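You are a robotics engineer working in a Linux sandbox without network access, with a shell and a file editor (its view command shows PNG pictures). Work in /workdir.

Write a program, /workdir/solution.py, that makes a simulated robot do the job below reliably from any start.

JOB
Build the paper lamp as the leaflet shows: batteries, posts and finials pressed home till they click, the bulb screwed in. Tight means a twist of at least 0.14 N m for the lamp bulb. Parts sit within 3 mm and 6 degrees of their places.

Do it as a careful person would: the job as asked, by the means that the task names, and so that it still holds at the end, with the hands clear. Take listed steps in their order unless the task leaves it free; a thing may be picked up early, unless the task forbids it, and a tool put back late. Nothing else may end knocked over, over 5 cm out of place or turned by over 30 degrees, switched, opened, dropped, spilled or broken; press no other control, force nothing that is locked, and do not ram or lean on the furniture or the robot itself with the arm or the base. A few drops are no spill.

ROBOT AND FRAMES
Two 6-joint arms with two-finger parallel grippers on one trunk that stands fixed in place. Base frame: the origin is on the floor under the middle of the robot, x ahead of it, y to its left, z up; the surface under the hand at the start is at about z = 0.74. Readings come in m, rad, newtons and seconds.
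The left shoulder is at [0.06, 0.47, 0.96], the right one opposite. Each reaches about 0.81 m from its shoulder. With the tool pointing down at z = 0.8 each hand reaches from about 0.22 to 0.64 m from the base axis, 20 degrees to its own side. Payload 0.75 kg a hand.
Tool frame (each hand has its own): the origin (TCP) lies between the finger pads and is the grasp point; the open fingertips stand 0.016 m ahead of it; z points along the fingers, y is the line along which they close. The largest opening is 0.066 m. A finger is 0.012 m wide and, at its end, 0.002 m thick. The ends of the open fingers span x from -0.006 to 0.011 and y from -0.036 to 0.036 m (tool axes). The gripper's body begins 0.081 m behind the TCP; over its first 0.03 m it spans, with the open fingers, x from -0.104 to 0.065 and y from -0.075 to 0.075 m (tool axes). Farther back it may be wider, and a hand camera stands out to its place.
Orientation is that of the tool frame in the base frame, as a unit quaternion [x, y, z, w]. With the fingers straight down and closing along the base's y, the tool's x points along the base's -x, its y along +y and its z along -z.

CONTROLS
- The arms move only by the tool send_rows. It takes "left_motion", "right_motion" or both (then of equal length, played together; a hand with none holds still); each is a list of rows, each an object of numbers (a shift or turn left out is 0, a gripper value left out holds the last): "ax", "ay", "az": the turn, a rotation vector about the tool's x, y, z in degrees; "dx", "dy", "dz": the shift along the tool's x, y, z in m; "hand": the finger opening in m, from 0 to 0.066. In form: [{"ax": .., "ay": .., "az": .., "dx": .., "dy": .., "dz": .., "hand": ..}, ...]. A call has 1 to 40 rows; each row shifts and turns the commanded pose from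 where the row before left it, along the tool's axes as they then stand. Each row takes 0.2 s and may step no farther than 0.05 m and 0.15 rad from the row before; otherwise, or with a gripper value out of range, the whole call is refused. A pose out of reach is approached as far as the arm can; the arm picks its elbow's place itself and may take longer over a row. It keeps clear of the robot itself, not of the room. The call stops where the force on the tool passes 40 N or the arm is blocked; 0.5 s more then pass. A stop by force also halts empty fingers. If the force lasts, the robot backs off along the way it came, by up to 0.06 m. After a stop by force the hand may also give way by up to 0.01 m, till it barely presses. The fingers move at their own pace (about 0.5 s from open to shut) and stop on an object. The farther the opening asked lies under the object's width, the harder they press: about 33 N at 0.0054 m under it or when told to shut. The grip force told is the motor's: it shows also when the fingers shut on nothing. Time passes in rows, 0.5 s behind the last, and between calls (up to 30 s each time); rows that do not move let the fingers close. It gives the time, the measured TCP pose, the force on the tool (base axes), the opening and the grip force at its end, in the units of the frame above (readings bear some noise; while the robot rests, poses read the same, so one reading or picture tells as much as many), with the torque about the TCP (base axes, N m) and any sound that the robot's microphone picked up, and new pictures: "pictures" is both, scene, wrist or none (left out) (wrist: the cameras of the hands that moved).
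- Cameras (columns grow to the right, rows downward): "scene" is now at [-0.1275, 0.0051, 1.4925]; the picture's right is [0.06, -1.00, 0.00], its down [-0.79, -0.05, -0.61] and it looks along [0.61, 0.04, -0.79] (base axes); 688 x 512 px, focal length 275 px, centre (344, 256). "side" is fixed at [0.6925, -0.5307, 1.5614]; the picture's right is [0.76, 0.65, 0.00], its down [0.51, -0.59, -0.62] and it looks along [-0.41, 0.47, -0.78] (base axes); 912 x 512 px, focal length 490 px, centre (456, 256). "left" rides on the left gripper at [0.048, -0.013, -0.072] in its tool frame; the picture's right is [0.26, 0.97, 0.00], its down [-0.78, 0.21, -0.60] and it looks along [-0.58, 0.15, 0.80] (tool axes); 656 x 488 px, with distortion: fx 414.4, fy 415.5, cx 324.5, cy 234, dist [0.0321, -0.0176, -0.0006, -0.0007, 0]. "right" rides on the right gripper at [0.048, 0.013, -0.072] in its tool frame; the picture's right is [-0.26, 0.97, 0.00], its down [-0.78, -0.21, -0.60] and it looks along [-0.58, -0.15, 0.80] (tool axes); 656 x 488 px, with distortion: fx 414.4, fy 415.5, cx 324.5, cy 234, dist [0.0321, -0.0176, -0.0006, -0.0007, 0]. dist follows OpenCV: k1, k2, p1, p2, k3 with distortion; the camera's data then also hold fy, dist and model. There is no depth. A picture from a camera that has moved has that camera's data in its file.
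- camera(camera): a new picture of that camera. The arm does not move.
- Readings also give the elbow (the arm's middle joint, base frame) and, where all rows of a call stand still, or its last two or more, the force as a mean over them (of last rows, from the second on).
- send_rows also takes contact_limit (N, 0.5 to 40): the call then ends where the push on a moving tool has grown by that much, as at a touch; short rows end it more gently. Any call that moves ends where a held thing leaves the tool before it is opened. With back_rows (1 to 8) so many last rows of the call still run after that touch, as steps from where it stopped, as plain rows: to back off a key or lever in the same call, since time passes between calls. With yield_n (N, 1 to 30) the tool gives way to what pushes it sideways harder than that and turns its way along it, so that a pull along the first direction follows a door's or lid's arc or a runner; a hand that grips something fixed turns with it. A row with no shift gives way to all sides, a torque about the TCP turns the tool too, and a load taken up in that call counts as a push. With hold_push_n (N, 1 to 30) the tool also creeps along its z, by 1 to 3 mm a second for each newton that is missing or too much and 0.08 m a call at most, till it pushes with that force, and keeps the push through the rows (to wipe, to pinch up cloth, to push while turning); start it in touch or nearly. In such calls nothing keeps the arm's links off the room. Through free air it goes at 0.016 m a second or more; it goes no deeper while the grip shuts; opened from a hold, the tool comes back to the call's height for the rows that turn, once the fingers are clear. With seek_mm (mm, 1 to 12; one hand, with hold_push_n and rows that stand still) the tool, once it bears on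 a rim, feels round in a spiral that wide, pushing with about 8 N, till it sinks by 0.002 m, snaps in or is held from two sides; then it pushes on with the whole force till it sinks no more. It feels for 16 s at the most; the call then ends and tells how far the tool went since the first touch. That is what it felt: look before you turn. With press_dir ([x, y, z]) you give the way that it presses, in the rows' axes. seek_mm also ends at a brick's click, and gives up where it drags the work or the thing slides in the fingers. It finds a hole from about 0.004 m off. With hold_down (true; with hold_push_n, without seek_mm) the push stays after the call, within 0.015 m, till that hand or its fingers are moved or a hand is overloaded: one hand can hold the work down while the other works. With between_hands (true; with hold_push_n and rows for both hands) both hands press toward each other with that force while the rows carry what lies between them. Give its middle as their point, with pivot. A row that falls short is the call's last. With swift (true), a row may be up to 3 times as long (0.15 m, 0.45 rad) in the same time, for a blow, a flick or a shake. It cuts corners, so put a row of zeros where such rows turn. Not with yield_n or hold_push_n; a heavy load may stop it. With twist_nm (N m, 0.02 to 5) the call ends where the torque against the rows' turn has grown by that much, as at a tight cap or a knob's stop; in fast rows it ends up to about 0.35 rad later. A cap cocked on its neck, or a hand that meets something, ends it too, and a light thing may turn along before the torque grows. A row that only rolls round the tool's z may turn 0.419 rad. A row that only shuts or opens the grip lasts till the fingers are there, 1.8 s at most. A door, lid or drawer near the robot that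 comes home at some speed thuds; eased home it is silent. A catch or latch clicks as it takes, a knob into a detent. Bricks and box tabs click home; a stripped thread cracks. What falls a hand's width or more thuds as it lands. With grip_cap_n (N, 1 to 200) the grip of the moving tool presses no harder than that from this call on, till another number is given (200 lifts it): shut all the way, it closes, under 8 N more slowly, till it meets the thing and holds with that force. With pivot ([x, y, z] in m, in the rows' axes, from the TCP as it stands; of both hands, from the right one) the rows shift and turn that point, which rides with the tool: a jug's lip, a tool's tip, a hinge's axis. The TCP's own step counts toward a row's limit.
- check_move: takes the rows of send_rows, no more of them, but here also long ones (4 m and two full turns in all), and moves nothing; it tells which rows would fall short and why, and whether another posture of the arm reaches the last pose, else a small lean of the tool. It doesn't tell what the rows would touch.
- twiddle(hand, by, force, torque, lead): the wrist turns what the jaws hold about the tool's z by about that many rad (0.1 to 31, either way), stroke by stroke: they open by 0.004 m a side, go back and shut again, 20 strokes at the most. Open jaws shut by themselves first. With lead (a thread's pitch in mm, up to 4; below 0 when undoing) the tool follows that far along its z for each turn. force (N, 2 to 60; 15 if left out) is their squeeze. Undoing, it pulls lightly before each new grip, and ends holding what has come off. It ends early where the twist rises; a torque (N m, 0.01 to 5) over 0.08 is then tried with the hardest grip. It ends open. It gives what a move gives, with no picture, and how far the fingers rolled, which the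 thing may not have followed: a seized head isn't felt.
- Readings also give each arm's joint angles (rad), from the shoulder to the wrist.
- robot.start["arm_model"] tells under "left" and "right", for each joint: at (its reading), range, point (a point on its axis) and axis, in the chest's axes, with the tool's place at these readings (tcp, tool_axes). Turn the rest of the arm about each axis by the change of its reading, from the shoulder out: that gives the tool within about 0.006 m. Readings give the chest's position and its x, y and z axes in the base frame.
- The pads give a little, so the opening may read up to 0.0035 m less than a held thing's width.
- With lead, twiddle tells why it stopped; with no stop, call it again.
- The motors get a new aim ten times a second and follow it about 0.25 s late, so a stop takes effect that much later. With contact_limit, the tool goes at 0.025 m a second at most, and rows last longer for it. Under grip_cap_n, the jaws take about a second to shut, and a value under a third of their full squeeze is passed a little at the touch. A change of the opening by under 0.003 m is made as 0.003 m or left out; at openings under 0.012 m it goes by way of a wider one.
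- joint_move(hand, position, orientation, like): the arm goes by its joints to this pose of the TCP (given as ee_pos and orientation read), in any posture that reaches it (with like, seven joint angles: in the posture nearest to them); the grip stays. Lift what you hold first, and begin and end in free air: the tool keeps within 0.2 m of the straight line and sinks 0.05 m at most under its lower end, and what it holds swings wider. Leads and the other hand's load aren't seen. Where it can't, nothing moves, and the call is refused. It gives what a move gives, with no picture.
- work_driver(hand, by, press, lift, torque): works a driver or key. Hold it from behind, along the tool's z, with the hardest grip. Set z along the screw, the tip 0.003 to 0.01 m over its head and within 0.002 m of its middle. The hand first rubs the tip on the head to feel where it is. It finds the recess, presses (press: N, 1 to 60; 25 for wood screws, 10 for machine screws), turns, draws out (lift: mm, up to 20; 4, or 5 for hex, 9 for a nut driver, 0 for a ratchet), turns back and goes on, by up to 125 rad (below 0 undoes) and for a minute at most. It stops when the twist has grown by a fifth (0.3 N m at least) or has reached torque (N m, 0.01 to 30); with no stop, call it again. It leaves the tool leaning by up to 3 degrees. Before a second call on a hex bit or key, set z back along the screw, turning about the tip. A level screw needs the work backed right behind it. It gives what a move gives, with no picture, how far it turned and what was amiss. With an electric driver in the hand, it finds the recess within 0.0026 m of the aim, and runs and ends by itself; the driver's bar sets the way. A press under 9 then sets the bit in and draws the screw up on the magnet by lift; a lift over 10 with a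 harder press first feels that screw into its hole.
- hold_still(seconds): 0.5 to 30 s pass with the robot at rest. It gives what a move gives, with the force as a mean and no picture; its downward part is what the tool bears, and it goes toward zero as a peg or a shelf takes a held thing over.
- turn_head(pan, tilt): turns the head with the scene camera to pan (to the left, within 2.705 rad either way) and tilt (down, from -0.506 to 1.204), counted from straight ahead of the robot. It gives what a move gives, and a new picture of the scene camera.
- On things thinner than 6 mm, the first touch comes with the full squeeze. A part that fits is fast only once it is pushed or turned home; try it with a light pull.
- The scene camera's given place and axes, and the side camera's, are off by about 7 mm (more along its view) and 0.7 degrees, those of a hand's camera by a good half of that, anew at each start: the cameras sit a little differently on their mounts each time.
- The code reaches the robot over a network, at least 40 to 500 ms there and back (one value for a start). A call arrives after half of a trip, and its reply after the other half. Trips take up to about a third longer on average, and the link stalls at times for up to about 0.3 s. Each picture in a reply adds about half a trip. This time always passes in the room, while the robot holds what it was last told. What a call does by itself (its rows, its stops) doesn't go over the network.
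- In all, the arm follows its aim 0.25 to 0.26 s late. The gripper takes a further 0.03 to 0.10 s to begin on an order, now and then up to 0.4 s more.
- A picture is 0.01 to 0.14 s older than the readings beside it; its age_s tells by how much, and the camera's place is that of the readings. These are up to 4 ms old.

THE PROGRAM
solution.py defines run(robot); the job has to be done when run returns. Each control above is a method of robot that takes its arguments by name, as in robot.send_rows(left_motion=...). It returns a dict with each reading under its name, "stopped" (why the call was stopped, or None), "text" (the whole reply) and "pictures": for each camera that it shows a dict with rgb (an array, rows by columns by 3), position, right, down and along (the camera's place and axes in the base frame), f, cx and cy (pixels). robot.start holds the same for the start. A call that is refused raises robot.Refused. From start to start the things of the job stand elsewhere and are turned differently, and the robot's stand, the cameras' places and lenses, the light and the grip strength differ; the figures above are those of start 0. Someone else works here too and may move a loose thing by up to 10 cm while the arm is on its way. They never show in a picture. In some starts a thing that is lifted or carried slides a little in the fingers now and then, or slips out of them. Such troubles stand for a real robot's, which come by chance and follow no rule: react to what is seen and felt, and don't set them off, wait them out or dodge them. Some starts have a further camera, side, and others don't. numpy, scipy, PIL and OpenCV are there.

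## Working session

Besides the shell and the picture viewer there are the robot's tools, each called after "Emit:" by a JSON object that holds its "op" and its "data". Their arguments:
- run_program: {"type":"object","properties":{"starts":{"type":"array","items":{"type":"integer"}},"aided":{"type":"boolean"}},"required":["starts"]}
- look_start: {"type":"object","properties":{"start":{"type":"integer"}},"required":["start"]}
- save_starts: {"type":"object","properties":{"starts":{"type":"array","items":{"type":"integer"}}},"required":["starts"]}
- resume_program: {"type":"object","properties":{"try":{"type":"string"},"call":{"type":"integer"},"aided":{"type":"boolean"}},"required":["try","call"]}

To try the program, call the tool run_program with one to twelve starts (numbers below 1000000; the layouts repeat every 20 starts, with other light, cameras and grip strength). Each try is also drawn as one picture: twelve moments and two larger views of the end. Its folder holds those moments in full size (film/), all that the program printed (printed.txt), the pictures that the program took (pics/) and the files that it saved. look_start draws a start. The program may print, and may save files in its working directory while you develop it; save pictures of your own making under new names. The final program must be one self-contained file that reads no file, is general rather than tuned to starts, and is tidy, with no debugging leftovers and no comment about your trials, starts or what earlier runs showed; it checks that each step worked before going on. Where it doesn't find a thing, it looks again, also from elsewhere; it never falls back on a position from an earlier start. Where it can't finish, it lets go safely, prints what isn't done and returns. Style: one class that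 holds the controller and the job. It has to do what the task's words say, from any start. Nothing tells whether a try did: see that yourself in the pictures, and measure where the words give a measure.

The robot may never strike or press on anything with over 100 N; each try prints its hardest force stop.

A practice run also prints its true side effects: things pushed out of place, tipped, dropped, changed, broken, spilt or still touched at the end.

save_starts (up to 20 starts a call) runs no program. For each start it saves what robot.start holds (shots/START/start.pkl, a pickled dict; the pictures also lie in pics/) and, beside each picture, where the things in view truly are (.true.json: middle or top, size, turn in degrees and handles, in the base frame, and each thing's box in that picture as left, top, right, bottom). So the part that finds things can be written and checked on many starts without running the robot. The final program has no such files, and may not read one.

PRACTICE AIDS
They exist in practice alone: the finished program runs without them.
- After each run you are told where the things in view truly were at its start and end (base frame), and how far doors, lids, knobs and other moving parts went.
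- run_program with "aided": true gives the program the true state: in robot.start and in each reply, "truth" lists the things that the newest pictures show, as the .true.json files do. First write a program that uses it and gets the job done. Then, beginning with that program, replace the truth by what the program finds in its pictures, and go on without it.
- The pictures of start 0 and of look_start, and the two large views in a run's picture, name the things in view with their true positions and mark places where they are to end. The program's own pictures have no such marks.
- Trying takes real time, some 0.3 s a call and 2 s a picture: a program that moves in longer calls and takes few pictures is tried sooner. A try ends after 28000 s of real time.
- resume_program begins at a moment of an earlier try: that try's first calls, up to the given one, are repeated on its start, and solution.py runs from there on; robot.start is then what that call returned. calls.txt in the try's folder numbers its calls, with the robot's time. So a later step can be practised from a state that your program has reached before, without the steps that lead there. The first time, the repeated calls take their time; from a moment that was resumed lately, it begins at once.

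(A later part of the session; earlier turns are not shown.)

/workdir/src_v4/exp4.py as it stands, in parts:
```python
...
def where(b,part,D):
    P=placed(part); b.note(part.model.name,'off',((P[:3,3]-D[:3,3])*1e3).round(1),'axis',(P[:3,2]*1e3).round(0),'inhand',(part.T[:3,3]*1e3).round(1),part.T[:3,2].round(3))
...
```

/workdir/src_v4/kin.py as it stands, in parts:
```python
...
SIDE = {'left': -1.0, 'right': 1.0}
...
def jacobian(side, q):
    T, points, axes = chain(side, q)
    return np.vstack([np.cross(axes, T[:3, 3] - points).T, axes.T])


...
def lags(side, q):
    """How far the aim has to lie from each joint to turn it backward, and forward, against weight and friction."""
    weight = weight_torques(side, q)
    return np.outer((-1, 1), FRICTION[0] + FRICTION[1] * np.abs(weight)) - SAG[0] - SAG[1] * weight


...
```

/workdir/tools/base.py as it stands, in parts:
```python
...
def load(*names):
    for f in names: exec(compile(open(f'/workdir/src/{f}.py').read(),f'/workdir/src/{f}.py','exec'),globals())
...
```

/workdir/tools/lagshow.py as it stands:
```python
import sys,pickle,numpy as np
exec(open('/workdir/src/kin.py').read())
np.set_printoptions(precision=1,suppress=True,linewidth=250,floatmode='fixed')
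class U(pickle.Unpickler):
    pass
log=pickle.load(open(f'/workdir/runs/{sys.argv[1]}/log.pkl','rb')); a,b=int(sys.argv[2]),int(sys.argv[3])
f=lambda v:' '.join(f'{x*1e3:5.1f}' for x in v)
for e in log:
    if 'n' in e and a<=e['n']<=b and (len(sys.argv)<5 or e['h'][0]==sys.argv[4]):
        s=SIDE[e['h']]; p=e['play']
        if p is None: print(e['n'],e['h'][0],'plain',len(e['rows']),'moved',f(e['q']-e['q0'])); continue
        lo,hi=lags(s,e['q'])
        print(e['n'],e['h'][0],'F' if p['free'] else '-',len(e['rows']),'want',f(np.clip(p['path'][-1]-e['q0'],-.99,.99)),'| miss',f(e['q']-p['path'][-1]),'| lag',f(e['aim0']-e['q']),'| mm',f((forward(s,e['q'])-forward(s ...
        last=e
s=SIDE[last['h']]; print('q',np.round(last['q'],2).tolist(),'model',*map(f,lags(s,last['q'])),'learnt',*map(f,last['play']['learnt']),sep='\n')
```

Emit:
{"op": "run_program", "data": {"starts": [153]}}

```text
start 153: the program ran to its end; ended at 216 s after 146 calls; force stops 0; side effects: none; picture: runs/021_start153/film.png
truly, at the start (base frame, m): paper panel middle [0.33, -0.148, 0.816], turned 0.0 degrees; paper panel middle [0.33, -0.208, 0.816], turned 0.0 degrees; paper panel middle [0.33, -0.268, 0.816], turned 0.0 degrees; paper panel middle [0.33, -0.328, 0.816], turned 0.0 degrees; top frame middle [0.49, 0.22, 0.767], turned -90.0 degrees; lamp roof middle [0.5, -0.19, 0.771], turned -90.0 degrees; lamp battery middle [0.304, 0.046, 0.756], turned 75.0 degrees; lamp battery middle [0.327, -0.013, 0.756], turned 26.0 degrees; lamp bulb middle [0.382, -0.092, 0.765], turned -23.0 degrees; corner post middle [0.335, 0.15, 0.837], turned -90.0 degrees; brass finial middle [0.463, -0.347, 0.759], turned 159.0 degrees; corner post middle [0.335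, 0.215, 0.837], turned -90.0 degrees; brass finial middle [0.381, -0.395, 0.759], turned 107.0 degrees; corner post middle [0.335, 0.28, 0.837], turned -90.0 degrees; brass finial middle [0.535, -0.27, 0.759], turned -147.0 degrees; corner post middle [0.335, 0.345, 0.837], turned -90.0 degrees
truly, at the end (base frame, m): paper panel middle [0.33, -0.148, 0.816], turned 0.0 degrees; paper panel middle [0.33, -0.208, 0.816], turned 0.0 degrees; paper panel middle [0.33, -0.268, 0.816], turned 0.0 degrees; paper panel middle [0.33, -0.328, 0.816], turned 0.0 degrees; top frame middle [0.49, 0.22, 0.767], turned -90.0 degrees; lamp roof middle [0.5, -0.19, 0.771], turned -90.0 degrees; lamp battery middle [0.304, 0.046, 0.756], turned 75.0 degrees; lamp battery middle [0.327, -0.013, 0.756], turned 26.0 degrees; lamp bulb middle [0.382, -0.092, 0.765], turned -23.0 degrees; corner post middle [0.335, 0.15, 0.837], turned -90.0 degrees; brass finial middle [0.463, -0.347, 0.759], turned 159.0 degrees; corner post middle [0.335, 0.215, 0.837], turned -90.0 degrees; brass finial middle [0.381, -0.395, 0.759], turned 107.0 degrees; corner post middle [0.335, 0.28, 0.837], turned -90.0 degrees; brass finial middle [0.535, -0.27, 0.759], turned -147.0 degrees; corner post middle [0.335, 0.345, 0.837], turned -90.0 degrees
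```

```bash
cd /workdir; cat runs/021_start153/dev.txt | cut -c1-200
```

```text
[5 6] start [ 5.9 39.8 19.7  4.   2.9  2. ] True
[7 8] again [-0.4 40.  12.2  0.9 14.   4. ] True
[14 21] big [-0.7 41.7  9.   2.1 15.2  2. ] True
[21 34] big [-0.1 34.2 25.8  6.1  5.   0. ] True
[28 48] big [ 4.3 43.2  6.8 -1.1 11.   7. ] True
[29 49] anchor moved [ -1.6  -6.7  -1.3  -2.4 -10.7  -3. ] 0.8
[31 51] anchored [-0.8 35.3 21.   3.8  5.6 -3. ] True
[45 63] small [ 5.2 38.1 13.4 -5.7 10.4  7. ] True
[59 75] small [-1.  45.1 14.1  4.2  9.3 -2. ] True
[73 87] small [ 4.4 43.9 11.7  1.   8.6  7. ] True
[74 88] anchor moved [-1.4 -6.3 -2.1 -4.1 -5.  -3. ] 0.8
[76 90] anchored [ 8.4 37.3 15.9 -2.8  3.2  7. ] True
[80 109] tiny rows [-2.4 42.  11.8  6.  13.7  0. ] True
[84 129] tiny rows [ 6.5 34.8 17.4 -1.2  9.2  7. ] True
[88 148] tiny rows [ 7.3 43.9  7.4 -3.6  9.5  7. ] True
[89 149] anchor moved [-3.2 -2.3 -2.3 -2.7 -0.5 -3. ] 0.9
[91 151] anchored [-3.5 41.2  9.9  1.9 16.1  4. ] True
[101 164] hand [ 5.4 41.7  9.9 -4.8 11.   7. ] True
[111 178] hand [ 3.3 39.8 13.7 -1.1  8.7  7. ] True
[121 192] hand [ 6.1 42.7 11.5 -3.1  7.   5. ] True
[122 193] anchor moved [-3.7 -2.3 -1.3 -2.4 -1.4 -1. ] 0.8
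[124 195] anchored [ 3.5 35.7 22.3  4.1  4.9  2. ] True
[135 205] other [-1.5 37.1 15.4  5.7 11.7  4. ] True
[146 216] other [ 8.2 40.2 10.1 -3.2  8.8 12. ] True
[146 216] cpu 1.352 real 225.7 MB 97
```

```bash
cd /workdir; cat > /tmp/d.py <<'E'
import sys,pickle,numpy as np,re
exec(open('/workdir/src/kin.py').read())
f=lambda v:' '.join(f'{x*1e3:5.1f}' for x in v)
for run in sys.argv[1:]:
  log=pickle.load(open(f'/workdir/runs/{run}/log.pkl','rb'))
  print(run,[l.split()[0] for l in open(f'/workdir/runs/{run}/calls.txt') if 'joint_move' in l])
  for h in ('left','right'):
    rows=[]
    for e in log:
        if e.get('h')==h and 'n' in e and e['play'] is not None and e['play']['free'] and not e['r']['stopped']:
            s=SIDE[h]; p=e['play']['path']; lo,hi=lags(s,e['q'])
            if len(p)<2: continue
            d=p[-1]-p[max(len(p)-3,0)]
            res=e['aim0']-e['q']-np.where(d>0,hi,lo)
            J=jacobian(s,e['q'])
            rows.append((e['n'],*(J@res)))
    rows=np.array(rows)
    for k in range(0,len(rows),10):
        c=rows[k:k+10]; print('  ',h[0],int(c[0,0]),int(c[-1,0]),f(np.mean(c[:,1:],0)))
E
python3 /tmp/d.py 020_start172 017_start132 020_start153
```

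```text
020_start172 ['3', '5', '65', '70', '847', '849']
   l 2 48   0.4  -0.9  -0.6  -0.2  -0.9   0.5
   l 50 168   0.1   0.0   0.1  -2.5  -0.1   2.9
   l 181 212   0.4   0.3   1.8  -2.8  -1.1   1.9
   l 214 247   0.6  -0.4   1.7  -3.1  -0.7   3.4
   l 249 282  -0.1  -0.6   2.0  -4.4  -1.0   4.6
   l 284 317   0.0  -0.6   2.3  -4.2   0.8   2.9
   l 319 352   0.2  -0.4   1.6  -3.8   0.5   1.4
   l 354 387  -0.2  -0.2   1.8  -4.1   0.1   1.3
   l 389 450  -0.2   0.1   1.0  -2.6  -2.7   0.3
   l 472 516   0.4   0.1   0.7  -0.6   0.9   1.1
   l 521 583   0.7  -0.1   1.5   1.9   1.9  -1.4
   l 610 734   1.6  -0.7   1.6   0.8   1.0  -3.4
   l 739 803   1.6  -0.1   4.6  -1.1  -2.9  -3.0
   l 827 917   0.6   0.9  -0.5   1.2  -0.3   1.7
   r 4 69   0.4  -0.0  -0.8   0.1   1.9  -0.8
   r 72 120  -0.0   0.3  -0.1   2.1  -0.3  -0.4
   r 133 400   0.8  -0.6  -0.1  -1.3   0.4  -0.7
   r 402 510   1.8  -0.6   0.2   0.4  -1.9  -2.1
   r 523 616   1.1  -0.8  -0.3  -0.8   0.7  -1.1
   r 618 671   1.5  -0.4   0.4  -0.1  -0.7   1.6
   r 676 774   1.2  -1.0   0.8  -0.5  -0.4  -0.8
   r 786 820   2.2  -1.0   0.8   0.2   0.9   0.3
   r 825 884   0.3  -0.8  -0.7  -0.9   0.1  -1.9
   r 886 918   0.5  -1.1  -0.3  -0.0  -1.0   0.1
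017_start132 ['3', '5', '204', '604', '880']
   l 2 48   0.3  -1.1  -0.6  -0.3   0.7   0.3
   l 50 193   0.9  -0.0   0.5  -1.9  -2.4   0.9
   l 195 337  -0.8   0.3  -3.9   5.0   4.6   2.6
   l 346 477   0.3  -0.4  -0.4   0.1  -0.1   2.4
   l 483 542  -0.5  -0.4  -1.3   2.6   1.8   2.5
   l 544 651  -0.6  -1.0  -0.2  -0.7  -1.0   0.5
   l 654 808  -1.0   0.2  -0.9  -1.0   0.5   0.6
   l 810 931  -0.9  -0.3  -1.3  -0.4   0.9  -1.1
   l 954 1030   1.1   0.0  -5.3   4.2   2.9  -4.4
   r 4 61  -0.1   0.7  -0.3  -2.5   2.3   1.2
   r 64 138  -0.8  -0.4  -0.5   0.0   2.3  -0.3
   r 140 212   0.3  -0.4   3.0   3.7  -2.9  -3.8
   r 224 264   1.0  -2.8   6.6   8.0  -5.6  -3.0
   r 266 312   0.7  -3.0   5.0   6.5  -2.3  -1.0
   r 318 388   0.1  -3.1   5.9   7.6  -5.6  -2.5
   r 401 454   0.6  -3.2   6.6   8.2  -7.1  -3.0
   r 468 583  -1.2  -3.0   4.2   7.5  -6.2  -3.1
   r 586 636  -0.0  -1.4   1.2   3.1  -3.3  -1.1
   r 638 712  -0.0  -0.3   0.9   0.9   1.4  -2.2
   r 718 804  -0.4  -0.4   4.9   2.9  -4.9  -0.1
   r 807 851   1.5   0.2   0.5   0.1  -0.1   3.0
   r 853 928  -0.9  -0.4  -3.1  -6.0   6.7  -1.5
   r 932 957  -0.2   0.1   0.2  -0.9   1.4  -2.0
   r 969 1008  -0.7   0.7   0.2  -0.6   0.3  -1.9
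   r 1014 1031  -1.4   1.0  -0.5  -0.8  -0.3  -2.5
020_start153 ['3', '5']
   l 2 61   0.0  -0.2  -1.4   3.2   2.2   1.1
   l 63 185  -0.1  -0.1   0.2   0.7  -1.4   1.1
   l 187 235   0.8   0.4  -0.1   1.4  -0.2   1.5
   l 237 293  -0.6  -0.4   1.5   0.3  -1.9   1.1
   l 302 380  -1.3  -0.7   0.5   1.6  -1.5  -1.1
   l 385 450  -1.3   0.0   1.0   1.9  -0.5  -1.0
   l 452 532  -2.3   0.6   1.1   2.9   0.3  -0.5
   l 621 704  -2.3   0.1   1.6   0.6   1.6  -0.1
   l 777 930  -2.6   0.0   1.1  -0.9  -0.7  -1.4
   l 951 1220  -1.5   0.1   1.9   0.2   1.5  -1.7
   l 1250 1250  -2.8   1.8   1.8   2.4   1.8  -3.4
   r 4 48   0.2  -0.3  -0.5  -2.3   0.7   1.1
   r 50 108  -0.2  -0.2  -0.3   0.6   1.6  -0.7
   r 129 209   0.3  -1.5  -0.4  -0.3  -1.6  -0.8
   r 233 382  -1.2  -0.9  -1.1  -0.5  -0.1  -0.1
   r 407 530  -1.2  -1.1  -1.4  -1.6   1.2  -0.5
   r 535 626  -2.0  -0.6  -3.5  -2.8   3.1   0.4
   r 632 716  -3.1  -0.5  -2.8  -2.6   0.5  -0.5
   r 732 813  -2.9   1.2  -2.3  -2.3   1.5   0.9
   r 825 928  -3.6   1.5  -2.3  -3.7   4.0   4.7
   r 933 988  -4.4   0.9  -2.1  -0.6   3.9   1.4
   r 990 1085  -5.6   0.6  -3.2  -3.2   5.4   4.2
   r 1090 1184  -6.1   0.7  -2.8  -0.9   6.2   2.4
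   r 1203 1251  -5.9   0.7  -1.6  -2.4   6.0   2.4
```

```bash
cd /workdir; cat tools/presses.py; for d in runs/020_start*; do echo -n "$d: "; awk '/TAKE|AGAIN/{k=substr($4,1,2); printf " | %s", k} /pressed/{printf " %s%s", $4, ($NF=="True"?"*":"")}' $d/dev.txt | sed 's/| [a-z][a-z] |/|/g'; echo; done; n=$(grep -n "TAKE post" runs/020_start158/dev.txt | sed -n 2p | cut -d: -f1); sed -n "$n,+75p" runs/020_start158/dev.txt | grep -v "CHECK\|rival" | uniq | cut -c1-200
```

```text
import sys,glob,re,numpy as np,collections,pickle
np.set_printoptions(precision=1,suppress=True,linewidth=220)
for d in sorted(glob.glob(f'/workdir/runs/{sys.argv[1]}_*')):
    L={e['n']:e for e in pickle.load(open(d+'/log.pkl','rb')) if 'n' in e}
    ev=[]
    for l in open(d+'/dev.txt'):
        m=re.match(r'\[(\d+) \d+\] misfit (\w+) \[([^\]]*)\] \[([^\]]*)\]',l)
        if m:
            e=('m',int(m[1]),m[2],np.array(m[3].split(),float),np.array(m[4].split(),float))
            if not(ev and ev[-1][0]=='m' and ev[-1][1]==e[1]): ev.append(e)
        m=re.match(r'\[(\d+) \d+\] pressed ([\d.]+) (\[[^\]]*\]) (\[[^\]]*\]) (\w+)',l)
        if m: ev.append(('p',int(m[1]),float(m[2]),eval(m[3]),m[5]))
    for a,p,b in zip(ev,ev[1:],ev[2:]):
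        if p[0]=='p' and a[0]=='m' and b[0]=='m' and a[2]==sys.argv[2] and p[2]>=12:
            e=L[p[1]]; T=e['T']
            print(d[-3:],p[1],e['h'][0],'%4.1f'%p[2],p[4][0],'F',np.round(p[3]).astype(int),'before',a[3],a[4][:2].astype(int),'after',b[3],b[4][:2].astype(int),'q2 %.2f lean %.2f'%(e['q'][2],np.arccos(-T[2,2])),'dq',((e['q']-e['q0'])*1e3).round().astype(int))
runs/020_start140:  | ba 14* | ba 14* | po 12* | po 12* | po 12* | po 12* | pa | pa 4 | fr 5 4 | fi 12* | fi 12* | fi 5 12* | fi 12* | ro 5 9
runs/020_start145:  | ba 5 14 18.9 23.8 | ba 14* | ba 5 14* | po 5 12 16.2 20.4 25.2* | po 12* | po 12* | po 12* | pa 4 | pa 4 8 | pa | fr 4 | fi 12* | fi 12* | fi 12* | fi 12* | ro 5
runs/020_start147:  | ba 14* | ba 14* | po 12* | po 5 12* | po 5 12* | po 12* | pa 5 | pa | pa 4 | fi 12* | fi 12* | fi 12* | fi 12 | ro
runs/020_start148:  | ba 14* | ba 14* | bu | po 5 12* | po 12* | po 12* | po 12* | pa 4 8 | pa 5 9
runs/020_start149:  | ba 14 18.9 23.8 29.4 | ba 14* | ba 5 14* | po 12* | po 5 12* | po 5 12* | po 12 | pa
runs/020_start151:  | ba 14* | ba 14* | bu | po 5 12* | po 12* | po 5 12* | po 5 9 12* | pa
runs/020_start153:  | ba 14 18.9 23.8* | ba 5 14 18.9* | bu | po 5 12* | po 5 12* | po 12* | po 12 16.2* | po 12* | pa 5 4 8 | pa 5 | pa 5 5 | pa 5 | fi 12* | fi 5 12* | fi 5 9 5 12* | fi 5 12* | ro 4
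runs/020_start158:  | ba 5 14 18.9* | ba 14* | po 12* | po 5 12 16.2 20.4 | po
runs/020_start172:  | ba 14* | ba 5 14* | po 12* | po 5 12* | po 12* | po 12* | pa 4 | pa | pa | fi | fi 12* | fi 5 12* | fi 12*
runs/020_start174:  | ba 14* | ba 5 5 14* | bu | po 5 12* | po 12* | po 12* | po 12* | pa | pa 4 | pa 5 | fi | fi 5 12* | fi 5 12* | fi | fi 5 5 5 5 5 | fi | fi 12*
runs/020_start197:  | ba 5 9 14 18.9* | ba | ba 5 14* | bu 5 | po 12* | po 12* | po 5 12* | po 5 12 | pa 5 4 8 | pa 5 4 | pa 5 | fi | fi 12* | fi 12* | fi 12* | fi 12* | ro 5 4
[353 613] TAKE post [-0.155  0.345  0.001] left z [-0.7174  0.     -0.6967] at [-0.0029  0.      0.0672] put_in 3.599
[356 631] see 86 l [0.8, 0.2, 0.3, -0.5, 2.2, 0.2] 0.85/508 post 0.80/241 [0.1, 0.0, 0.0, 1.3, 1.1, 5.2]
[358 633] see 87 l [0.2, 0.2, 0.1, -0.4, 0.4, -0.2] 0.77/407 post 0.67/232 [0.1, -0.0, 0.0, -0.2, -0.6, 2.0]
[360 636] at part left [-0.7008 -0.3047 -1.3043]
[361 637] closed 0.0191
[362 639] lift 0.0175 [ 0.3256  0.2926 17.9802] [-0.1, -1.3, -8.0]
[363 641] lift 0.035 [ 1.0606  0.5985 34.4875] [6.0, -1.9, -9.0]
[364 641] see 88 l [0.0, 0.1, -0.0, -0.1, 0.1, -0.0] 0.66/287 post 0.60/154 [-0.4, 0.3, 0.2, 1.6, 2.5, 0.9]
[364 641] STEP put_in left 1.787 0
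[370 660] see 89 l [0.4, 0.1, 0.1, -0.3, 0.0, -0.2] r [0.2, -0.4, 0.4, -0.4, -0.7, -0.9] 0.77/1327 post 0.62/384 [0.2, 0.1, 0.1, 4.3, 1.6, -3.6]
[370 660] base share 0.6854 174.2
[370 660] misfit post [ 0.3 -0.1 38.4] [ 4.  2. -8.]
[373 663] see 90 l [0.0, 0.1, 0.1, -0.1, -0.2, -0.2] r [0.1, -0.1, 0.1, -0.1, -0.4, -0.3] 0.77/1273 post 0.63/392 [-0.0, 0.1, -0.1, 0.8, 0.3, -1.0]
[373 663] misfit post [-1.1 -0.9 26.7] [ 5. 11. -6.]
[376 668] see 91 l [0.2, 0.2, 0.1, -0.1, 0.2, -0.6] r [-0.0, -0.0, 0.1, -0.2, -0.3, -0.0] 0.77/1192 post 0.62/369 [0.1, 0.0, 0.1, -1.2, -3.5, 0.1]
[376 668] misfit post [ 0.8 -1.6 13.4] [ 2.  8. -3.]
[377 671] pressed 5 [2.4, -2.6, 5.8] [-0.49, -0.37, -0.28] False
[380 672] see 92 l [0.1, 0.1, -0.0, -0.1, 0.2, -0.2] r [0.0, 0.0, 0.1, -0.2, -0.1, 0.1] 0.78/1000 post 0.57/262 [-7.2, -0.0, -0.3, -0.0, 106.4, -0.9]
[380 672] misfit post [-0.2 -2.4  4.3] [  8. 107.  -3.]
[381 676] pressed 12 [7.9, -8.0, 16.9] [-0.39, -0.22, -0.19] False
[384 677] see 93 l [0.1, 0.1, 0.1, -0.1, 0.2, -0.2] r [0.0, -0.0, 0.0, -0.1, -0.1, -0.0] 0.78/994 post 0.56/258 [-0.2, 0.1, 0.2, 0.7, -0.3, 0.5]
[384 677] misfit post [ 0.1 -2.7  4.5] [ 20. 114.  -4.]
[385 680] pressed 16.2 [14.1, -14.7, 19.6] [-0.16, -0.31, -0.1] False
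[388 682] see 94 l [0.1, 0.1, -0.0, -0.1, 0.6, -0.0] r [0.1, -0.0, 0.0, -0.2, -0.1, 0.1] 0.75/1019 post 0.49/281 [-1.9, 0.0, 0.1, 0.9, -5.2, 0.8]
[388 682] misfit post [-0.2 -2.6  1.2] [ 30. 110.  -6.]
[389 685] REPLY send_rows stopped in row 6 (left hand): the held thing left the tool; the commanded pose is now the measured one
[389 685] pressed 20.4 [-3.7, 5.2, 1.8] [-0.23, -0.15, -0.25] False
[390 686] SETBACK the post slipped out of the jaws
[396 696] see 95 l [-0.0, 0.7, -0.1, -0.6, -0.7, -0.3] 0.74/981
[396 696] guesses post [ 0.1029 -0.2301  0.0099] False [0. 1. 0.] 85 0.14 [-0. -1. -0.] 85 0.18
[396 696] guesses post [ 0.103  -0.0524  0.0059] False [-0. -1.  0.] 83 0.18 [0. 1. 0.] 78 0.15
[398 699] see 96 l [-0.1, 0.4, -0.1, 0.2, -0.7, -0.7] 0.83/828
[400 708] see 97 l [0.4, 0.4, 0.2, 0.7, -0.3, -0.8] 0.67/1228
[402 712] see 98 l [0.5, 0.2, 0.1, -0.2, 0.9, 0.0] 0.88/462
[406 727] see 99 r [0.5, 0.2, -0.3, -1.4, 1.1, 0.1] 0.86/837
[408 730] see 100 r [0.2, -0.0, -0.3, -0.1, 0.1, -0.6] 0.81/918
[410 733] see 101 r [0.2, -0.3, 0.2, 0.3, 0.1, 0.2] 0.82/769
[412 738] see 102 r [0.6, 0.0, -0.2, -1.0, 1.1, -0.2] 0.87/370
[414 741] see 103 r [0.2, -0.1, -0.2, 1.1, 0.6, -0.1] 0.92/462
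[416 745] see 104 l [0.7, 0.1, 0.1, -0.5, -0.7, 0.4] 0.86/976
[418 750] see 105 l [-0.0, 0.2, 0.1, -0.1, -0.4, -1.0] 0.79/804
[420 752] see 106 l [0.2, 0.4, -0.2, -0.1, 0.6, -1.1] 0.76/537
[422 756] see 107 l [-0.1, 0.2, 0.2, -0.2, -0.8, -1.1] 0.79/704
[424 760] see 108 r [0.1, 0.0, -0.0, -0.6, -0.2, 0.4] 0.69/669
[426 764] see 109 r [0.0, 0.1, 0.1, -0.3, 1.0, 0.7] 0.85/831
[428 767] see 110 r [0.4, -0.0, -0.5, -0.3, -0.3, -0.7] 0.79/729
[430 770] see 111 r [0.1, -0.2, 0.0, -0.5, 0.8, 0.1] 0.82/657
[432 774] see 112 r [-0.0, -0.2, -0.1, 0.6, -0.5, -0.9] 0.79/419
[434 776] see 113 r [0.5, -0.1, -0.1, 0.3, 0.9, 0.0] 0.92/320
[436 784] see 114 l [-0.2, 0.3, 0.0, 0.1, -0.8, 0.7] 0.79/703
[438 790] see 115 l [0.3, -0.0, 0.0, 0.3, 0.3, -0.2] 0.81/725
[440 794] see 116 l [0.2, 0.4, -0.0, -0.6, 0.4, 0.2] 0.70/343
[442 797] see 117 l [-0.1, 0.3, 0.3, -0.4, 0.7, -1.3] 0.83/711
[442 797] TAKE post [-0.1549  0.2152  0.0014] left z [ 0.      0.7174 -0.6967] at [0.     0.0029 0.0672] put_in 3.696
[446 814] see 118 l [-0.4, 0.5, -0.2, 0.0, -1.1, -0.3] 0.84/557 post 0.79/212 [-0.1, -0.0, 0.0, 1.3, -2.9, 4.3]
[448 816] see 119 l [-0.0, 0.0, -0.1, 0.3, -0.3, -0.0] 0.75/512 post 0.58/189 [0.0, -0.0, 0.0, -0.1, 0.1, 1.6]
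[451 820] at part left [ 0.6846 -1.1644  1.566 ]
[452 821] closed 0.0191
[453 822] lift 0.0175 [-0.3153 -0.1402 16.1885] [0.2, 1.1, -9.1]
[454 824] lift 0.035 [-1.0283 -0.3163 34.8757] [0.7, -2.4, -9.0]
[455 824] see 120 l [-0.2, 0.2, -0.2, -0.0, -0.7, -0.2] 0.67/319 post 0.55/144 [0.3, -0.3, 0.4, 1.9, -1.6, 8.3]
[455 824] STEP put_in left 1.815 0
```

```bash
cd /workdir; python3 tools/lagshow.py 020_start158 370 389 l; python3 tools/presses.py 020 battery; python3 tools/presses.py 020 post
```

```text
371 l F 5 want   3.2  30.4  -3.1 -39.5  -9.1  48.6 | miss  -1.1  -5.3   0.4  -6.1  -7.0   2.0 | lag   0.2  -8.9  -1.8  -6.2  -6.1   6.9 | mm   1.3  -0.9   4.1 
374 l - 11 want   3.8  36.0 -10.8 -21.4  -3.2  31.0 | miss   0.2 -12.5  13.1 -17.4  -8.3  14.5 | lag  -0.4   1.4   1.9   9.0  -0.4  -7.2 | mm  -0.3   0.3   4.6 
377 l - 6 want   0.0   0.0   0.0   0.0   0.0   0.0 | miss   3.3   5.7  14.7  -9.9  -8.4  21.4 | lag  -6.5  -1.3   9.2  13.8   8.9 -17.2 | mm  -4.0   0.4  -8.3 
378 l plain 1 moved  -0.3  -1.7   4.5  -7.2  -3.9   8.0
381 l - 6 want   0.0   0.0   0.0   0.0   0.0   0.0 | miss   0.1  -2.4   5.8  -7.5  -7.3  14.1 | lag  -3.3  36.8  30.4  19.7  12.5 -10.0 | mm  -0.5  -0.3   0.2 
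382 l plain 2 moved  -0.0  -1.1   3.2 -10.0  -2.9  12.0
385 l - 6 want   0.0   0.0   0.0   0.0   0.0   0.0 | miss   2.2   3.6   4.2 -10.2  -5.6  15.1 | lag  -5.4  46.5  39.3  27.2  12.5 -10.9 | mm  -1.5  -0.8  -3.0 
386 l plain 2 moved  -1.3  -1.3   3.5  -5.0  -4.2  11.0
389 l - 6 want   0.0   0.0   0.0   0.0   0.0   0.0 | miss   8.2  38.3  46.7   9.4  -3.1  13.2 | lag -11.4  27.4   4.0  11.9  11.5  -9.0 | mm -17.9  10.0 -41.7 stopped in row 6 (left hand): the held thing left the tool; the commanded pose is now the measured one
q
[0.82, 0.82, 1.38, -0.9, 0.44, -1.83]
model
 -2.6 -52.4 -11.9  -4.5  -6.1  -1.5
  2.6  -6.0   1.1   1.1   0.9   1.5
learnt
 -3.6  -2.9  10.6  -3.6  -2.0   2.5
 -2.9  -4.8  14.5  -3.1  -1.1   5.8
140 90 r 14.0 T F [ 6  8 18] before [2.2 0.4 6.4] [ 1 -3] after [-0.2  0.1 -0.2] [2 5] q2 1.25 lean 1.11 dq [-1  8  7 -6 -5 12]
140 146 r 14.0 T F [ 7 10 18] before [0.9 0.3 6.1] [-9  5] after [-1.5 -0.5  0. ] [-17  10] q2 1.35 lean 1.04 dq [ 1  8  5 -3 -2  2]
145 95 l 14.0 F F [ 10 -15  15] before [ 1.2 -0.4 12. ] [ 0 -1] after [0.5 0.6 4.9] [ -4 -67] q2 1.41 lean 0.90 dq [  3   8  11 -17  -9  23]
145 99 l 18.9 F F [ 11 -14  20] before [0.5 0.6 4.9] [ -4 -67] after [0.6 0.7 5. ] [ -3 -76] q2 1.42 lean 0.90 dq [  2   2   4 -13  -8  11]
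145 103 l 23.8 F F [-1  1  1] before [0.6 0.7 5. ] [ -3 -76] after [0.4 0.  5.8] [1 4] q2 1.44 lean 0.87 dq [ 4 13 12  8 -6 -1]
145 126 l 14.0 T F [ 10 -12  18] before [ 1.  -0.3  5.6] [-2 -1] after [ 0.   0.1 -0.2] [-2 -6] q2 1.37 lean 0.90 dq [ 0  7  3 -8 -5 12]
145 237 r 14.0 T F [ 1  1 18] before [ 2.  -0.2  7.2] [1 0] after [-0.5 -0.3  0.1] [ 6 12] q2 1.27 lean 1.01 dq [-2 10  5  0 -3 -5]
147 79 l 14.0 T F [ 4 -4 19] before [-0.2  0.7  6.8] [ 9 45] after [-0.4  0.1  0.2] [-7 -2] q2 1.61 lean 1.19 dq [-3 13  0  1  1 -5]
147 132 r 14.0 T F [14  9 16] before [ 1.4 -0.6  7. ] [-5 12] after [-1.8  0.3 -0.1] [-4 11] q2 1.55 lean 1.01 dq [-3  8  5  0  0 -9]
148 113 l 14.0 T F [ 6 -6 16] before [ 0.9 -0.5  6.7] [-4 38] after [-2.4  0.1  0.3] [-5 43] q2 1.37 lean 1.02 dq [ 0  8  2 -5 -4  6]
148 170 r 14.0 T F [ 7  7 18] before [ 0.7 -0.2  6.1] [-2 25] after [-1.4 -0.6 -0.1] [-7 39] q2 1.37 lean 0.91 dq [-1 10  1  6 -2 -2]
149 95 r 14.0 F F [ 6  6 24] before [-0.1 -0.3  6.9] [11 49] after [-0.2 -0.1  4.5] [11 45] q2 1.24 lean 1.19 dq [ 0  5 -3  2 -1 -2]
149 99 r 18.9 F F [ 8  9 27] before [-0.2 -0.1  4.5] [11 45] after [-0.   0.2  4.3] [ 3 42] q2 1.24 lean 1.18 dq [ 0 -1 -1 -3 -1 -3]
149 103 r 23.8 F F [-3 -2  1] before [-0.   0.2  4.3] [ 3 42] after [-0.1  0.1  3.3] [ 1 41] q2 1.24 lean 1.18 dq [  0   2  -5 -10  -7  10]
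149 107 r 29.4 F F [-3 -1  1] before [-0.1  0.1  3.3] [ 1 41] after [-0.3  0.1  2.6] [-4 43] q2 1.24 lean 1.17 dq [ 1  0 -3 -7 -8  3]
149 130 l 14.0 T F [-2  1 20] before [-0.1  0.1  2.4] [-12  14] after [1.1 0.9 0.3] [-17  10] q2 1.22 lean 0.53 dq [-1  6  0 -2  1 -7]
149 172 r 14.0 T F [16 11 17] before [-0.4 -0.6  5.3] [  6 -15] after [-1.8  0.4  0.1] [ -2 -18] q2 1.06 lean 1.22 dq [ -2   4  11   7  -7 -20]
151 110 l 14.0 T F [13 -9 16] before [1.  0.8 6.2] [4 9] after [-1.6  0.2 -0. ] [1 6] q2 1.47 lean 1.11 dq [-1  8  3  4 -3 -8]
151 166 r 14.0 T F [ 3  5 18] before [0.2 0.3 6.6] [-11  57] after [-3.3 -0.3 -1.2] [-11 133] q2 1.19 lean 0.80 dq [ 0  6 11 -3 -3 12]
153 90 r 14.0 F F [-5 -6 21] before [-0.7 -0.9 13.8] [ 43 142] after [-0.9 -0.5  6.9] [ 42 107] q2 1.43 lean 1.14 dq [-1 10  7 -3 -2  3]
153 94 r 18.9 F F [ 1  3 28] before [-0.9 -0.5  6.9] [ 42 107] after [-0.4 -0.1  6.7] [49 77] q2 1.43 lean 1.13 dq [-1  4  8  5  3 -1]
153 98 r 23.8 T F [ 2  4 33] before [-0.4 -0.1  6.7] [49 77] after [-2.6  0.7  0.6] [49 87] q2 1.43 lean 1.12 dq [ 0  7  9  1 -4 -3]
153 171 r 14.0 F F [ 1  1 21] before [ 2.5 -1.2  6.9] [ 3 -3] after [ 1.  -0.5  6.5] [11 19] q2 1.41 lean 1.13 dq [ 0 -4  7 -2  1  7]
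153 175 r 18.9 T F [ 2  5 25] before [ 1.  -0.5  6.5] [11 19] after [-1.7 -0.  -0.1] [18 37] q2 1.41 lean 1.12 dq [-1  7  7  0 -2 -4]
158 126 r 14.0 F F [ 0 -2 19] before [ 0.5 -0.4 13.2] [ 7 91] after [-1.7  0.5  6.7] [ 11 109] q2 1.19 lean 0.97 dq [ -1  11  -3 -19  -1  14]
158 130 r 18.9 T F [12  8 23] before [-1.7  0.5  6.7] [ 11 109] after [-4.7  0.4 -0.1] [11 83] q2 1.19 lean 0.95 dq [ -4  13   2 -12  -1   0]
158 190 r 14.0 T F [ 6  5 18] before [ 0.8 -0.9  6.8] [-1 -1] after [-1.6  0.4 -0. ] [ 5 11] q2 1.37 lean 0.93 dq [-5 12  0 -7  4 -2]
172 95 r 14.0 T F [19 20 19] before [-0.2 -0.8 12.3] [-3 64] after [-1.8 -0.2  0.2] [0 8] q2 0.58 lean 0.62 dq [ 0  9 15  2 -4 -7]
172 145 r 14.0 T F [10  6 18] before [-0.3 -0.2  6.9] [-18  76] after [-3.4 -0.4 -0.1] [-15  79] q2 1.10 lean 1.12 dq [ -2  10   6   8   0 -13]
174 114 l 14.0 T F [16 -9 15] before [0.3 0.7 6.4] [-1 -1] after [ 0.1 -0.1  0.5] [  1 -56] q2 1.47 lean 1.08 dq [ -1  10   4  11  -4 -16]
174 210 l 14.0 T F [15 -8 15] before [0.5 0.7 6.1] [-10  21] after [-1.9  0.  -0.3] [-13  29] q2 1.22 lean 0.92 dq [ -2  12   1   6  -1 -12]
197 172 l 14.0 F F [-12  10  26] before [-0.2  0.1  8.1] [-21  64] after [-0.5  0.   8.4] [-19  61] q2 0.89 lean 0.84 dq [  0  -1  -1 -26   4  27]
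197 176 l 18.9 T F [16 -9 28] before [-0.5  0.   8.4] [-19  61] after [-1.6 -0.5  2.6] [-13  51] q2 0.92 lean 0.84 dq [ -2   1  18  -6 -17   5]
197 239 r 14.0 T F [ 6  6 18] before [ 1.2 -0.1  6.5] [-2  4] after [-0.6 -0.2  0.1] [-6 14] q2 0.89 lean 0.90 dq [ 1  7  5 -3  1 -2]
140 310 r 12.0 T F [ 1  0 16] before [ 0.5 -0.1  1.7] [-2 -3] after [0.3 0.2 0.7] [ 4 -3] q2 1.24 lean 0.81 dq [ 0  2  1  0 -2 -4]
140 343 l 12.0 T F [ 3 -1 22] before [-0.1 -1.   9.7] [  1 -41] after [ 0.1 -0.2  8.5] [  6 -23] q2 1.41 lean 0.80 dq [ 1  1  4  7 -1 -5]
140 376 l 12.0 T F [ 3 -5 20] before [-0.6 -0.4  0.3] [-1  6] after [-0.4  0.  -1. ] [2 4] q2 1.22 lean 0.79 dq [ 2  2  1  6 -3  1]
140 413 l 12.0 T F [ 10 -20  18] before [-0.2  0.1  1.3] [ 2 -6] after [0.5 0.5 0.1] [  9 -14] q2 1.36 lean 0.81 dq [  3   0   7 -13 -13   9]
145 404 r 12.0 F F [ 5  5 18] before [1.4 0.2 1.4] [62 -5] after [1.5 0.3 1. ] [66 -5] q2 1.22 lean 0.79 dq [-3  1  1 -5 -3  1]
145 408 r 16.2 F F [14 12 21] before [1.5 0.3 1. ] [66 -5] after [1.6 0.2 0.3] [63  1] q2 1.23 lean 0.79 dq [-4 -1  5 -5 -6  3]
145 412 r 20.4 F F [15 14 25] before [1.6 0.2 0.3] [63  1] after [ 1.9  0.2 -3.8] [61  5] q2 1.24 lean 0.78 dq [-3 -1 12 -1 -5  6]
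145 416 r 25.2 T F [ 9  9 27] before [ 1.9  0.2 -3.8] [61  5] after [  0.    0.2 -15.8] [ 3 -2] q2 1.25 lean 0.76 dq [ 1 11 10  5 -3 13]
145 449 l 12.0 T F [-1 -2 17] before [0.  0.  1.1] [3 1] after [-0.3  0.2 -0.1] [5 2] q2 1.38 lean 0.80 dq [ 3  2  4 11 -4 -4]
145 485 l 12.0 T F [ 12 -12  16] before [ 0.4 -0.4  2.3] [-1  1] after [-0.3  0.  -0.2] [ 2 23] q2 1.23 lean 0.81 dq [ 2  1  6 11 -2 -9]
145 522 l 12.0 T F [  7 -12  18] before [0.5 0.2 1.6] [-3 -4] after [ 0.2  0.1 -0.1] [-1 -5] q2 1.34 lean 0.80 dq [ 3  6 -1 -5 -4  2]
147 267 r 12.0 T F [18 12 17] before [ 0.  -0.4  2. ] [1 0] after [ 0.6 -0.1  0.6] [-1 -2] q2 1.30 lean 0.79 dq [ 0  2  0  3 -5 -3]
147 308 l 12.0 T F [-1  0 20] before [0.2 0.2 0.7] [-5  4] after [-0.2  0.3 -0.5] [-5  5] q2 1.32 lean 0.80 dq [-1  2  1 10 -5 -6]
147 348 l 12.0 T F [-1  0 18] before [-0.   0.5 -0.1] [-8  8] after [-0.2  0.3 -1.2] [-9  8] q2 1.39 lean 0.78 dq [-1  2 -1  0 -3  0]
147 385 l 12.0 T F [ 4 -5 21] before [-0.4 -0.3  0.7] [-2  7] after [-0.1  0.  -0.1] [-1  5] q2 1.68 lean 0.81 dq [-3  0  3 -7 -3  8]
148 359 r 12.0 T F [14 10 14] before [-0.  -0.2  3.2] [ 4 -3] after [ 0.4  0.1 -1. ] [19 -8] q2 1.41 lean 0.89 dq [ 0  7  1  3 -9 -9]
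148 397 l 12.0 T F [ 13 -12  16] before [ 0.1 -0.1  1.6] [ 6 18] after [-0.4  0.1  0.5] [ 5 27] q2 1.30 lean 0.81 dq [ -2   4  -2 -11  -7   6]
148 432 l 12.0 T F [ 6 -8 16] before [0.6 0.3 1.3] [5 8] after [0.2 0.5 0.3] [ 4 20] q2 1.37 lean 0.81 dq [ -1   2   2 -14  -6   6]
148 472 l 12.0 T F [10 -8 20] before [ 1.  -0.4  0.5] [2 6] after [ 0.4 -0.2 -1.1] [ 3 11] q2 1.49 lean 0.80 dq [  2   2   2   7 -11  -4]
149 336 r 12.0 T F [13 10 18] before [0.5 0.  3. ] [22 -1] after [0.7 0.3 1.8] [36  6] q2 1.20 lean 0.80 dq [  0  -1   9 -20 -11  20]
149 386 l 12.0 T F [ 0 -4 16] before [ 0.2 -0.4  1.7] [-4 10] after [ 0.1  0.1 -0.7] [0 1] q2 1.43 lean 0.78 dq [ 4  6 -4 -3 -1  5]
149 426 l 12.0 T F [ 12 -16  18] before [-0.6 -0.2  1.3] [-1 18] after [-0.4  0.1 -1.6] [-3 16] q2 1.19 lean 0.71 dq [  3   7  -3   8  -4 -10]
149 463 l 12.0 F F [ 5 -9 15] before [ 0.4 -0.4  3.5] [  2 -13] after [ 0.6 -0.3 -0.1] [  7 -16] q2 1.39 lean 0.81 dq [  2   9   0 -14  -9   9]
151 361 r 12.0 T F [ 7  6 16] before [0.5 0.6 2.5] [42 -1] after [ 0.3  0.7 -0.4] [39  0] q2 1.19 lean 0.78 dq [-2  3  3 -8 -6  9]
151 394 l 12.0 T F [ 8 -7 18] before [0.3 0.3 1.2] [5 4] after [0.2 0.2 0.3] [ 4 -1] q2 1.42 lean 0.80 dq [ 4 -1  5  3 -7 -5]
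151 428 l 12.0 T F [-3  1 15] before [-0.7  1.2  3. ] [ 6 40] after [-1.   0.7 -0.8] [ 4 52] q2 1.24 lean 0.79 dq [  4   2  10   2 -13  -1]
151 468 l 12.0 T F [  6 -10  17] before [-0.7 -0.1  1.3] [-10  -7] after [0.4 0.3 0.2] [ -2 -13] q2 1.40 lean 0.80 dq [  3   4   0 -10  -7   6]
153 358 r 12.0 T F [ 1 -3 23] before [-0.1  0.6  1.6] [-2  0] after [-0.3  0.2  0.5] [-1  1] q2 1.39 lean 0.82 dq [-2  1  5  0  0 -3]
153 398 l 12.0 T F [-4  2 22] before [0.1 0.1 3.3] [ -7 -35] after [ 0.1 -0.1  0.2] [-11 -18] q2 1.30 lean 0.78 dq [  0   3   8   8  -1 -10]
153 437 l 12.0 T F [-6  8 21] before [-0.1  0.3  1.5] [-7 -1] after [ 0.5 -0.1  0.2] [-10  -4] q2 1.40 lean 0.80 dq [ 1 -2 12 -4 -3  4]
153 459 l 12.0 F F [ 5 -9 19] before [ 1.  -0.8  1.7] [-4  1] after [ 1.3 -0.9  1.4] [-2  2] q2 1.37 lean 0.80 dq [ 1  1  2 -6 -2 10]
153 463 l 16.2 T F [ 12 -20  20] before [ 1.3 -0.9  1.4] [-2  2] after [ 1.  -0.5  0.3] [-1  3] q2 1.37 lean 0.80 dq [ 1  2  1 -4 -4  6]
153 508 l 12.0 T F [ 1  1 20] before [-0.1 -0.   0.1] [ 0 -6] after [ 0.3 -0.3 -1.2] [ 1 -3] q2 1.46 lean 0.82 dq [-3  4  3  3  0 -9]
158 345 r 12.0 T F [ 8  7 16] before [0.3 0.  0.5] [-8  4] after [ 0.1 -0.2 -0.9] [0 1] q2 1.42 lean 0.90 dq [-3  4 -1  0  2 -6]
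158 381 l 12.0 F F [ 8 -8 17] before [-0.2 -2.4  4.3] [  8 107] after [ 0.1 -2.7  4.5] [ 20 114] q2 1.29 lean 0.80 dq [ 0 -2  6 -7 -7 14]
158 385 l 16.2 F F [ 14 -15  20] before [ 0.1 -2.7  4.5] [ 20 114] after [-0.2 -2.6  1.2] [ 30 110] q2 1.31 lean 0.81 dq [  2   4   4 -10  -6  15]
158 389 l 20.4 F F [-4  5  2] before [-0.2 -2.6  1.2] [ 30 110] after [-4.3 -0.9 37.8] [4 1] q2 1.38 lean 0.73 dq [ 8 38 47  9 -3 13]
172 425 r 12.0 T F [12 11 16] before [-0.7  0.7  1.9] [-4  2] after [-0.1  0.5 -0.4] [2 2] q2 1.00 lean 0.91 dq [  3   6  -1 -15   1  16]
172 466 l 12.0 T F [ 8 -6 17] before [0.7 1.4 1.3] [-4  7] after [ 0.6  0.7 -0.9] [4 2] q2 1.25 lean 0.70 dq [ 0  2  4 10 -8 13]
172 501 l 12.0 T F [ 19 -18  18] before [ 1.4 -0.7  0.6] [ 0 -2] after [ 1.3 -0.7 -0.6] [2 2] q2 1.04 lean 0.79 dq [-1  3 -1 -6 -2  4]
172 535 l 12.0 T F [-1  6 19] before [-0.3 -0.2  1.3] [1 4] after [-0.6 -0.   0.2] [2 5] q2 1.17 lean 0.81 dq [ 0  5  0 -5 -2  3]
174 2458 l 12.0 T F [-8 14 17] before [0.5 0.3 1.4] [-13   0] after [-0.6 -0.   0.2] [-15   1] q2 0.71 lean 1.01 dq [ 0  9 -8 -2 -1  1]
174 2502 l 12.0 T F [-1  0 16] before [0.4 0.7 1.8] [ 2 -3] after [0.5 0.1 0.2] [ 1 -2] q2 1.31 lean 0.82 dq [ 0  6 -2 -1 -2 -3]
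174 2539 l 12.0 T F [ 7 -5 18] before [ 0.2 -0.2  0.7] [5 8] after [-0.1  0.2 -1. ] [ 6 13] q2 1.29 lean 0.81 dq [ 0  6 -5  7 -1 -9]
174 2574 l 12.0 T F [ 4  0 19] before [0.4 0.1 0.2] [0 1] after [ 0.1  0.4 -1.2] [ 4 -3] q2 1.64 lean 0.82 dq [ -2   7  -3  15   2 -10]
197 508 l 12.0 T F [-13   9  19] before [ 1.1 -0.8  7.8] [9 2] after [ 0.2 -0.   0.7] [14  6] q2 0.70 lean 1.20 dq [  1  11  -7 -24   4  21]
197 543 l 12.0 T F [ 4 -2 21] before [0.3 0.4 0.2] [-3  2] after [ 0.2  0.  -0.7] [-1 -3] q2 1.24 lean 0.78 dq [ 0 -1  3 -6  3  5]
197 594 l 12.0 T F [-4  4 18] before [-0.5 -0.3  1.2] [ 7 -1] after [-0.4 -0.1 -1.4] [0 0] q2 0.84 lean 0.82 dq [-1  0  6  0  1  1]
197 635 l 12.0 F F [ 8 -7 16] before [ 0.1 -0.   1.5] [-6 -2] after [-0.   0.5 -1.4] [-1 -3] q2 1.76 lean 1.11 dq [  2   0   6   6  -1 -11]
```

```bash
cd /workdir; grep -h -o "SETBACK.*" runs/01[3-9]_*/dev.txt runs/020*/dev.txt | sort | uniq -c | sort -rn; grep -B3 "slipped out\|left the tool" runs/01[0-9]_*/dev.txt runs/020*/dev.txt | grep -v CHECK | cut -c1-210 | head -60
```

```text
     38 SETBACK no battery is within reach
     31 SETBACK no finial is within reach
     27 SETBACK the panel is not where it was
     24 SETBACK no panel is within reach
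     23 SETBACK a panel is not in sight
     14 SETBACK the finial is not where it was
     12 SETBACK no way leads on with the panel
      9 SETBACK the finial does not go in
      9 SETBACK the bulb is not where it was
      8 SETBACK the bulb does not get tight
      7 SETBACK the finial lies another way round than it seemed
      7 SETBACK no way leads on with the post
      6 SETBACK the left arm was stopped
      5 SETBACK the base is not where it was
      4 SETBACK the post is not where it was
      4 SETBACK panel 1 could not be put in
      4 SETBACK a straight way is out of reach
      3 SETBACK there is no room to turn the bulb
      3 SETBACK the panel does not go in
      3 SETBACK the jaws missed the panel
      3 SETBACK the battery sticks
      3 SETBACK the battery slipped out of the jaws
      2 SETBACK the roof is not where it was
      2 SETBACK the post does not go in
      2 SETBACK the bulb is not in its socket
      2 SETBACK the battery is not where it was
      2 SETBACK finial 4 could not be put in
      1 SETBACK the right arm was stopped
      1 SETBACK the right arm fell short
      1 SETBACK the post slipped out of the jaws
      1 SETBACK the left arm fell short
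      1 SETBACK the battery does not go in
      1 SETBACK post 2 could not be put in
      1 SETBACK panel 3 could not be put in
      1 SETBACK no bulb is within reach
      1 SETBACK bulb 1 could not be put in
      1 SETBACK battery 2 could not be put in
runs/013_start25/dev.txt-[139 226] see 30 right [ 0.1  0.1 -0.3 -0.  -0.5  0.5] [  0.76 566.56] base [  0.84 227.48] [-0.   0.3  0.  -0.  -0.  -0.9] bulb [ 0.53 88.49] [-0.   0.   0.   0.3  0.5  0. ]
runs/013_start25/dev.txt-[139 226] misfit bulb [-0.1  0.3  5.8] [ 5.  2. -0.]
runs/013_start25/dev.txt-[145 233] TRUTH before lamp bulb [0.49, -0.001, 0.819] -144.0 0 w 0.0389
runs/013_start25/dev.txt:[146 236] REPLY right stopped in row 6 (right hand): the held thing left the tool; the commanded pose is now the measured one stopped in row 6 (right hand): the held thing left the tool
--
runs/017_start139/dev.txt-[285 498] misfit bulb [ 0.7  0.1 -0. ] [ 2. -9. -0.]
runs/017_start139/dev.txt-[289 503] closed 0.0387
runs/017_start139/dev.txt-[290 508] stroke 18 0.2345 [-2.0, 7.7, 4.8] [-0.27 -0.1   0.31] 0.0279
runs/017_start139/dev.txt:[291 510] REPLY send_rows stopped in row 1 (left hand): the held thing left the tool; the commanded pose is now the measured one
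--
runs/019_start137/dev.txt-[101 166] see 30 l [0.1, 0.0, 0.1, -0.3, -0.5, 0.2] r [0.1, -0.1, 0.0, 0.0, -0.1, -0.0] 0.82/956 battery 0.55/68 [0.4, 0.0, 0.1, 0.1, -8.5, 0.0]
runs/019_start137/dev.txt-[101 166] rival 0.5451 68.28 0.6131 68.41 [  1.4  -0.    0.2  -0.1 -33.9  -0.1]
runs/019_start137/dev.txt-[101 166] misfit battery [-2.2  0.2  6.5] [-18. -32. -17.]
runs/019_start137/dev.txt:[102 169] REPLY send_rows stopped in row 6 (left hand): the held thing left the tool; the commanded pose is now the measured one
runs/019_start137/dev.txt-[102 169] pressed 18.9 [-0.1, 0.5, 1.1] [-0.16, -0.01, -0.13] False
runs/019_start137/dev.txt:[103 170] SETBACK the battery slipped out of the jaws
--
runs/019_start137/dev.txt-[130 218] see 37 l [0.2, -0.2, 0.2, 0.2, 0.2, 0.1] r [-0.1, -0.1, -0.0, 0.1, 0.1, -0.1] 0.80/900 battery 0.55/74 [0.7, -0.7, 0.8, -3.1, -3.9, -0.1]
runs/019_start137/dev.txt-[130 218] rival 0.5541 74.04 0.6224 71.67 [  1.1  -1.1   0.3 -24.1 -23.3   0.1]
runs/019_start137/dev.txt-[130 218] misfit battery [-1.9  1.4  1.6] [-4. -4.  2.]
runs/019_start137/dev.txt:[131 221] REPLY send_rows heard: snap|stopped in row 6 (left hand): the held thing left the tool; the commanded pose is now the measured one
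runs/019_start137/dev.txt-[131 221] pressed 18.9 [0.2, -1.6, 2.5] [0.82, 0.26, 0.27] True
runs/019_start137/dev.txt:[132 222] SETBACK the battery slipped out of the jaws
--
runs/020_start145/dev.txt-[102 172] misfit battery [0.6 0.7 5. ] [ -3. -76. -40.]
runs/020_start145/dev.txt-[103 175] REPLY send_rows stopped in row 6 (left hand): the force on the tool passed its limit at 40 N (the readings are from after the stop); the commanded pose is now the measured on
runs/020_start145/dev.txt-[103 175] pressed 23.8 [-0.7, 0.7, 0.8] [-0.24, 0.13, -0.22] False
runs/020_start145/dev.txt:[104 176] SETBACK the battery slipped out of the jaws
--
runs/020_start158/dev.txt-[388 682] see 94 l [0.1, 0.1, -0.0, -0.1, 0.6, -0.0] r [0.1, -0.0, 0.0, -0.2, -0.1, 0.1] 0.75/1019 post 0.49/281 [-1.9, 0.0, 0.1, 0.9, -5.2, 0.8]
runs/020_start158/dev.txt-[388 682] rival 0.4892 281.7 0.515 279.1 [-0.2 -0.   2.9 -0.6  0.2 -0.7]
runs/020_start158/dev.txt-[388 682] misfit post [-0.2 -2.6  1.2] [ 30. 110.  -6.]
runs/020_start158/dev.txt:[389 685] REPLY send_rows stopped in row 6 (left hand): the held thing left the tool; the commanded pose is now the measured one
runs/020_start158/dev.txt-[389 685] pressed 20.4 [-3.7, 5.2, 1.8] [-0.23, -0.15, -0.25] False
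runs/020_start158/dev.txt:[390 686] SETBACK the post slipped out of the jaws
```

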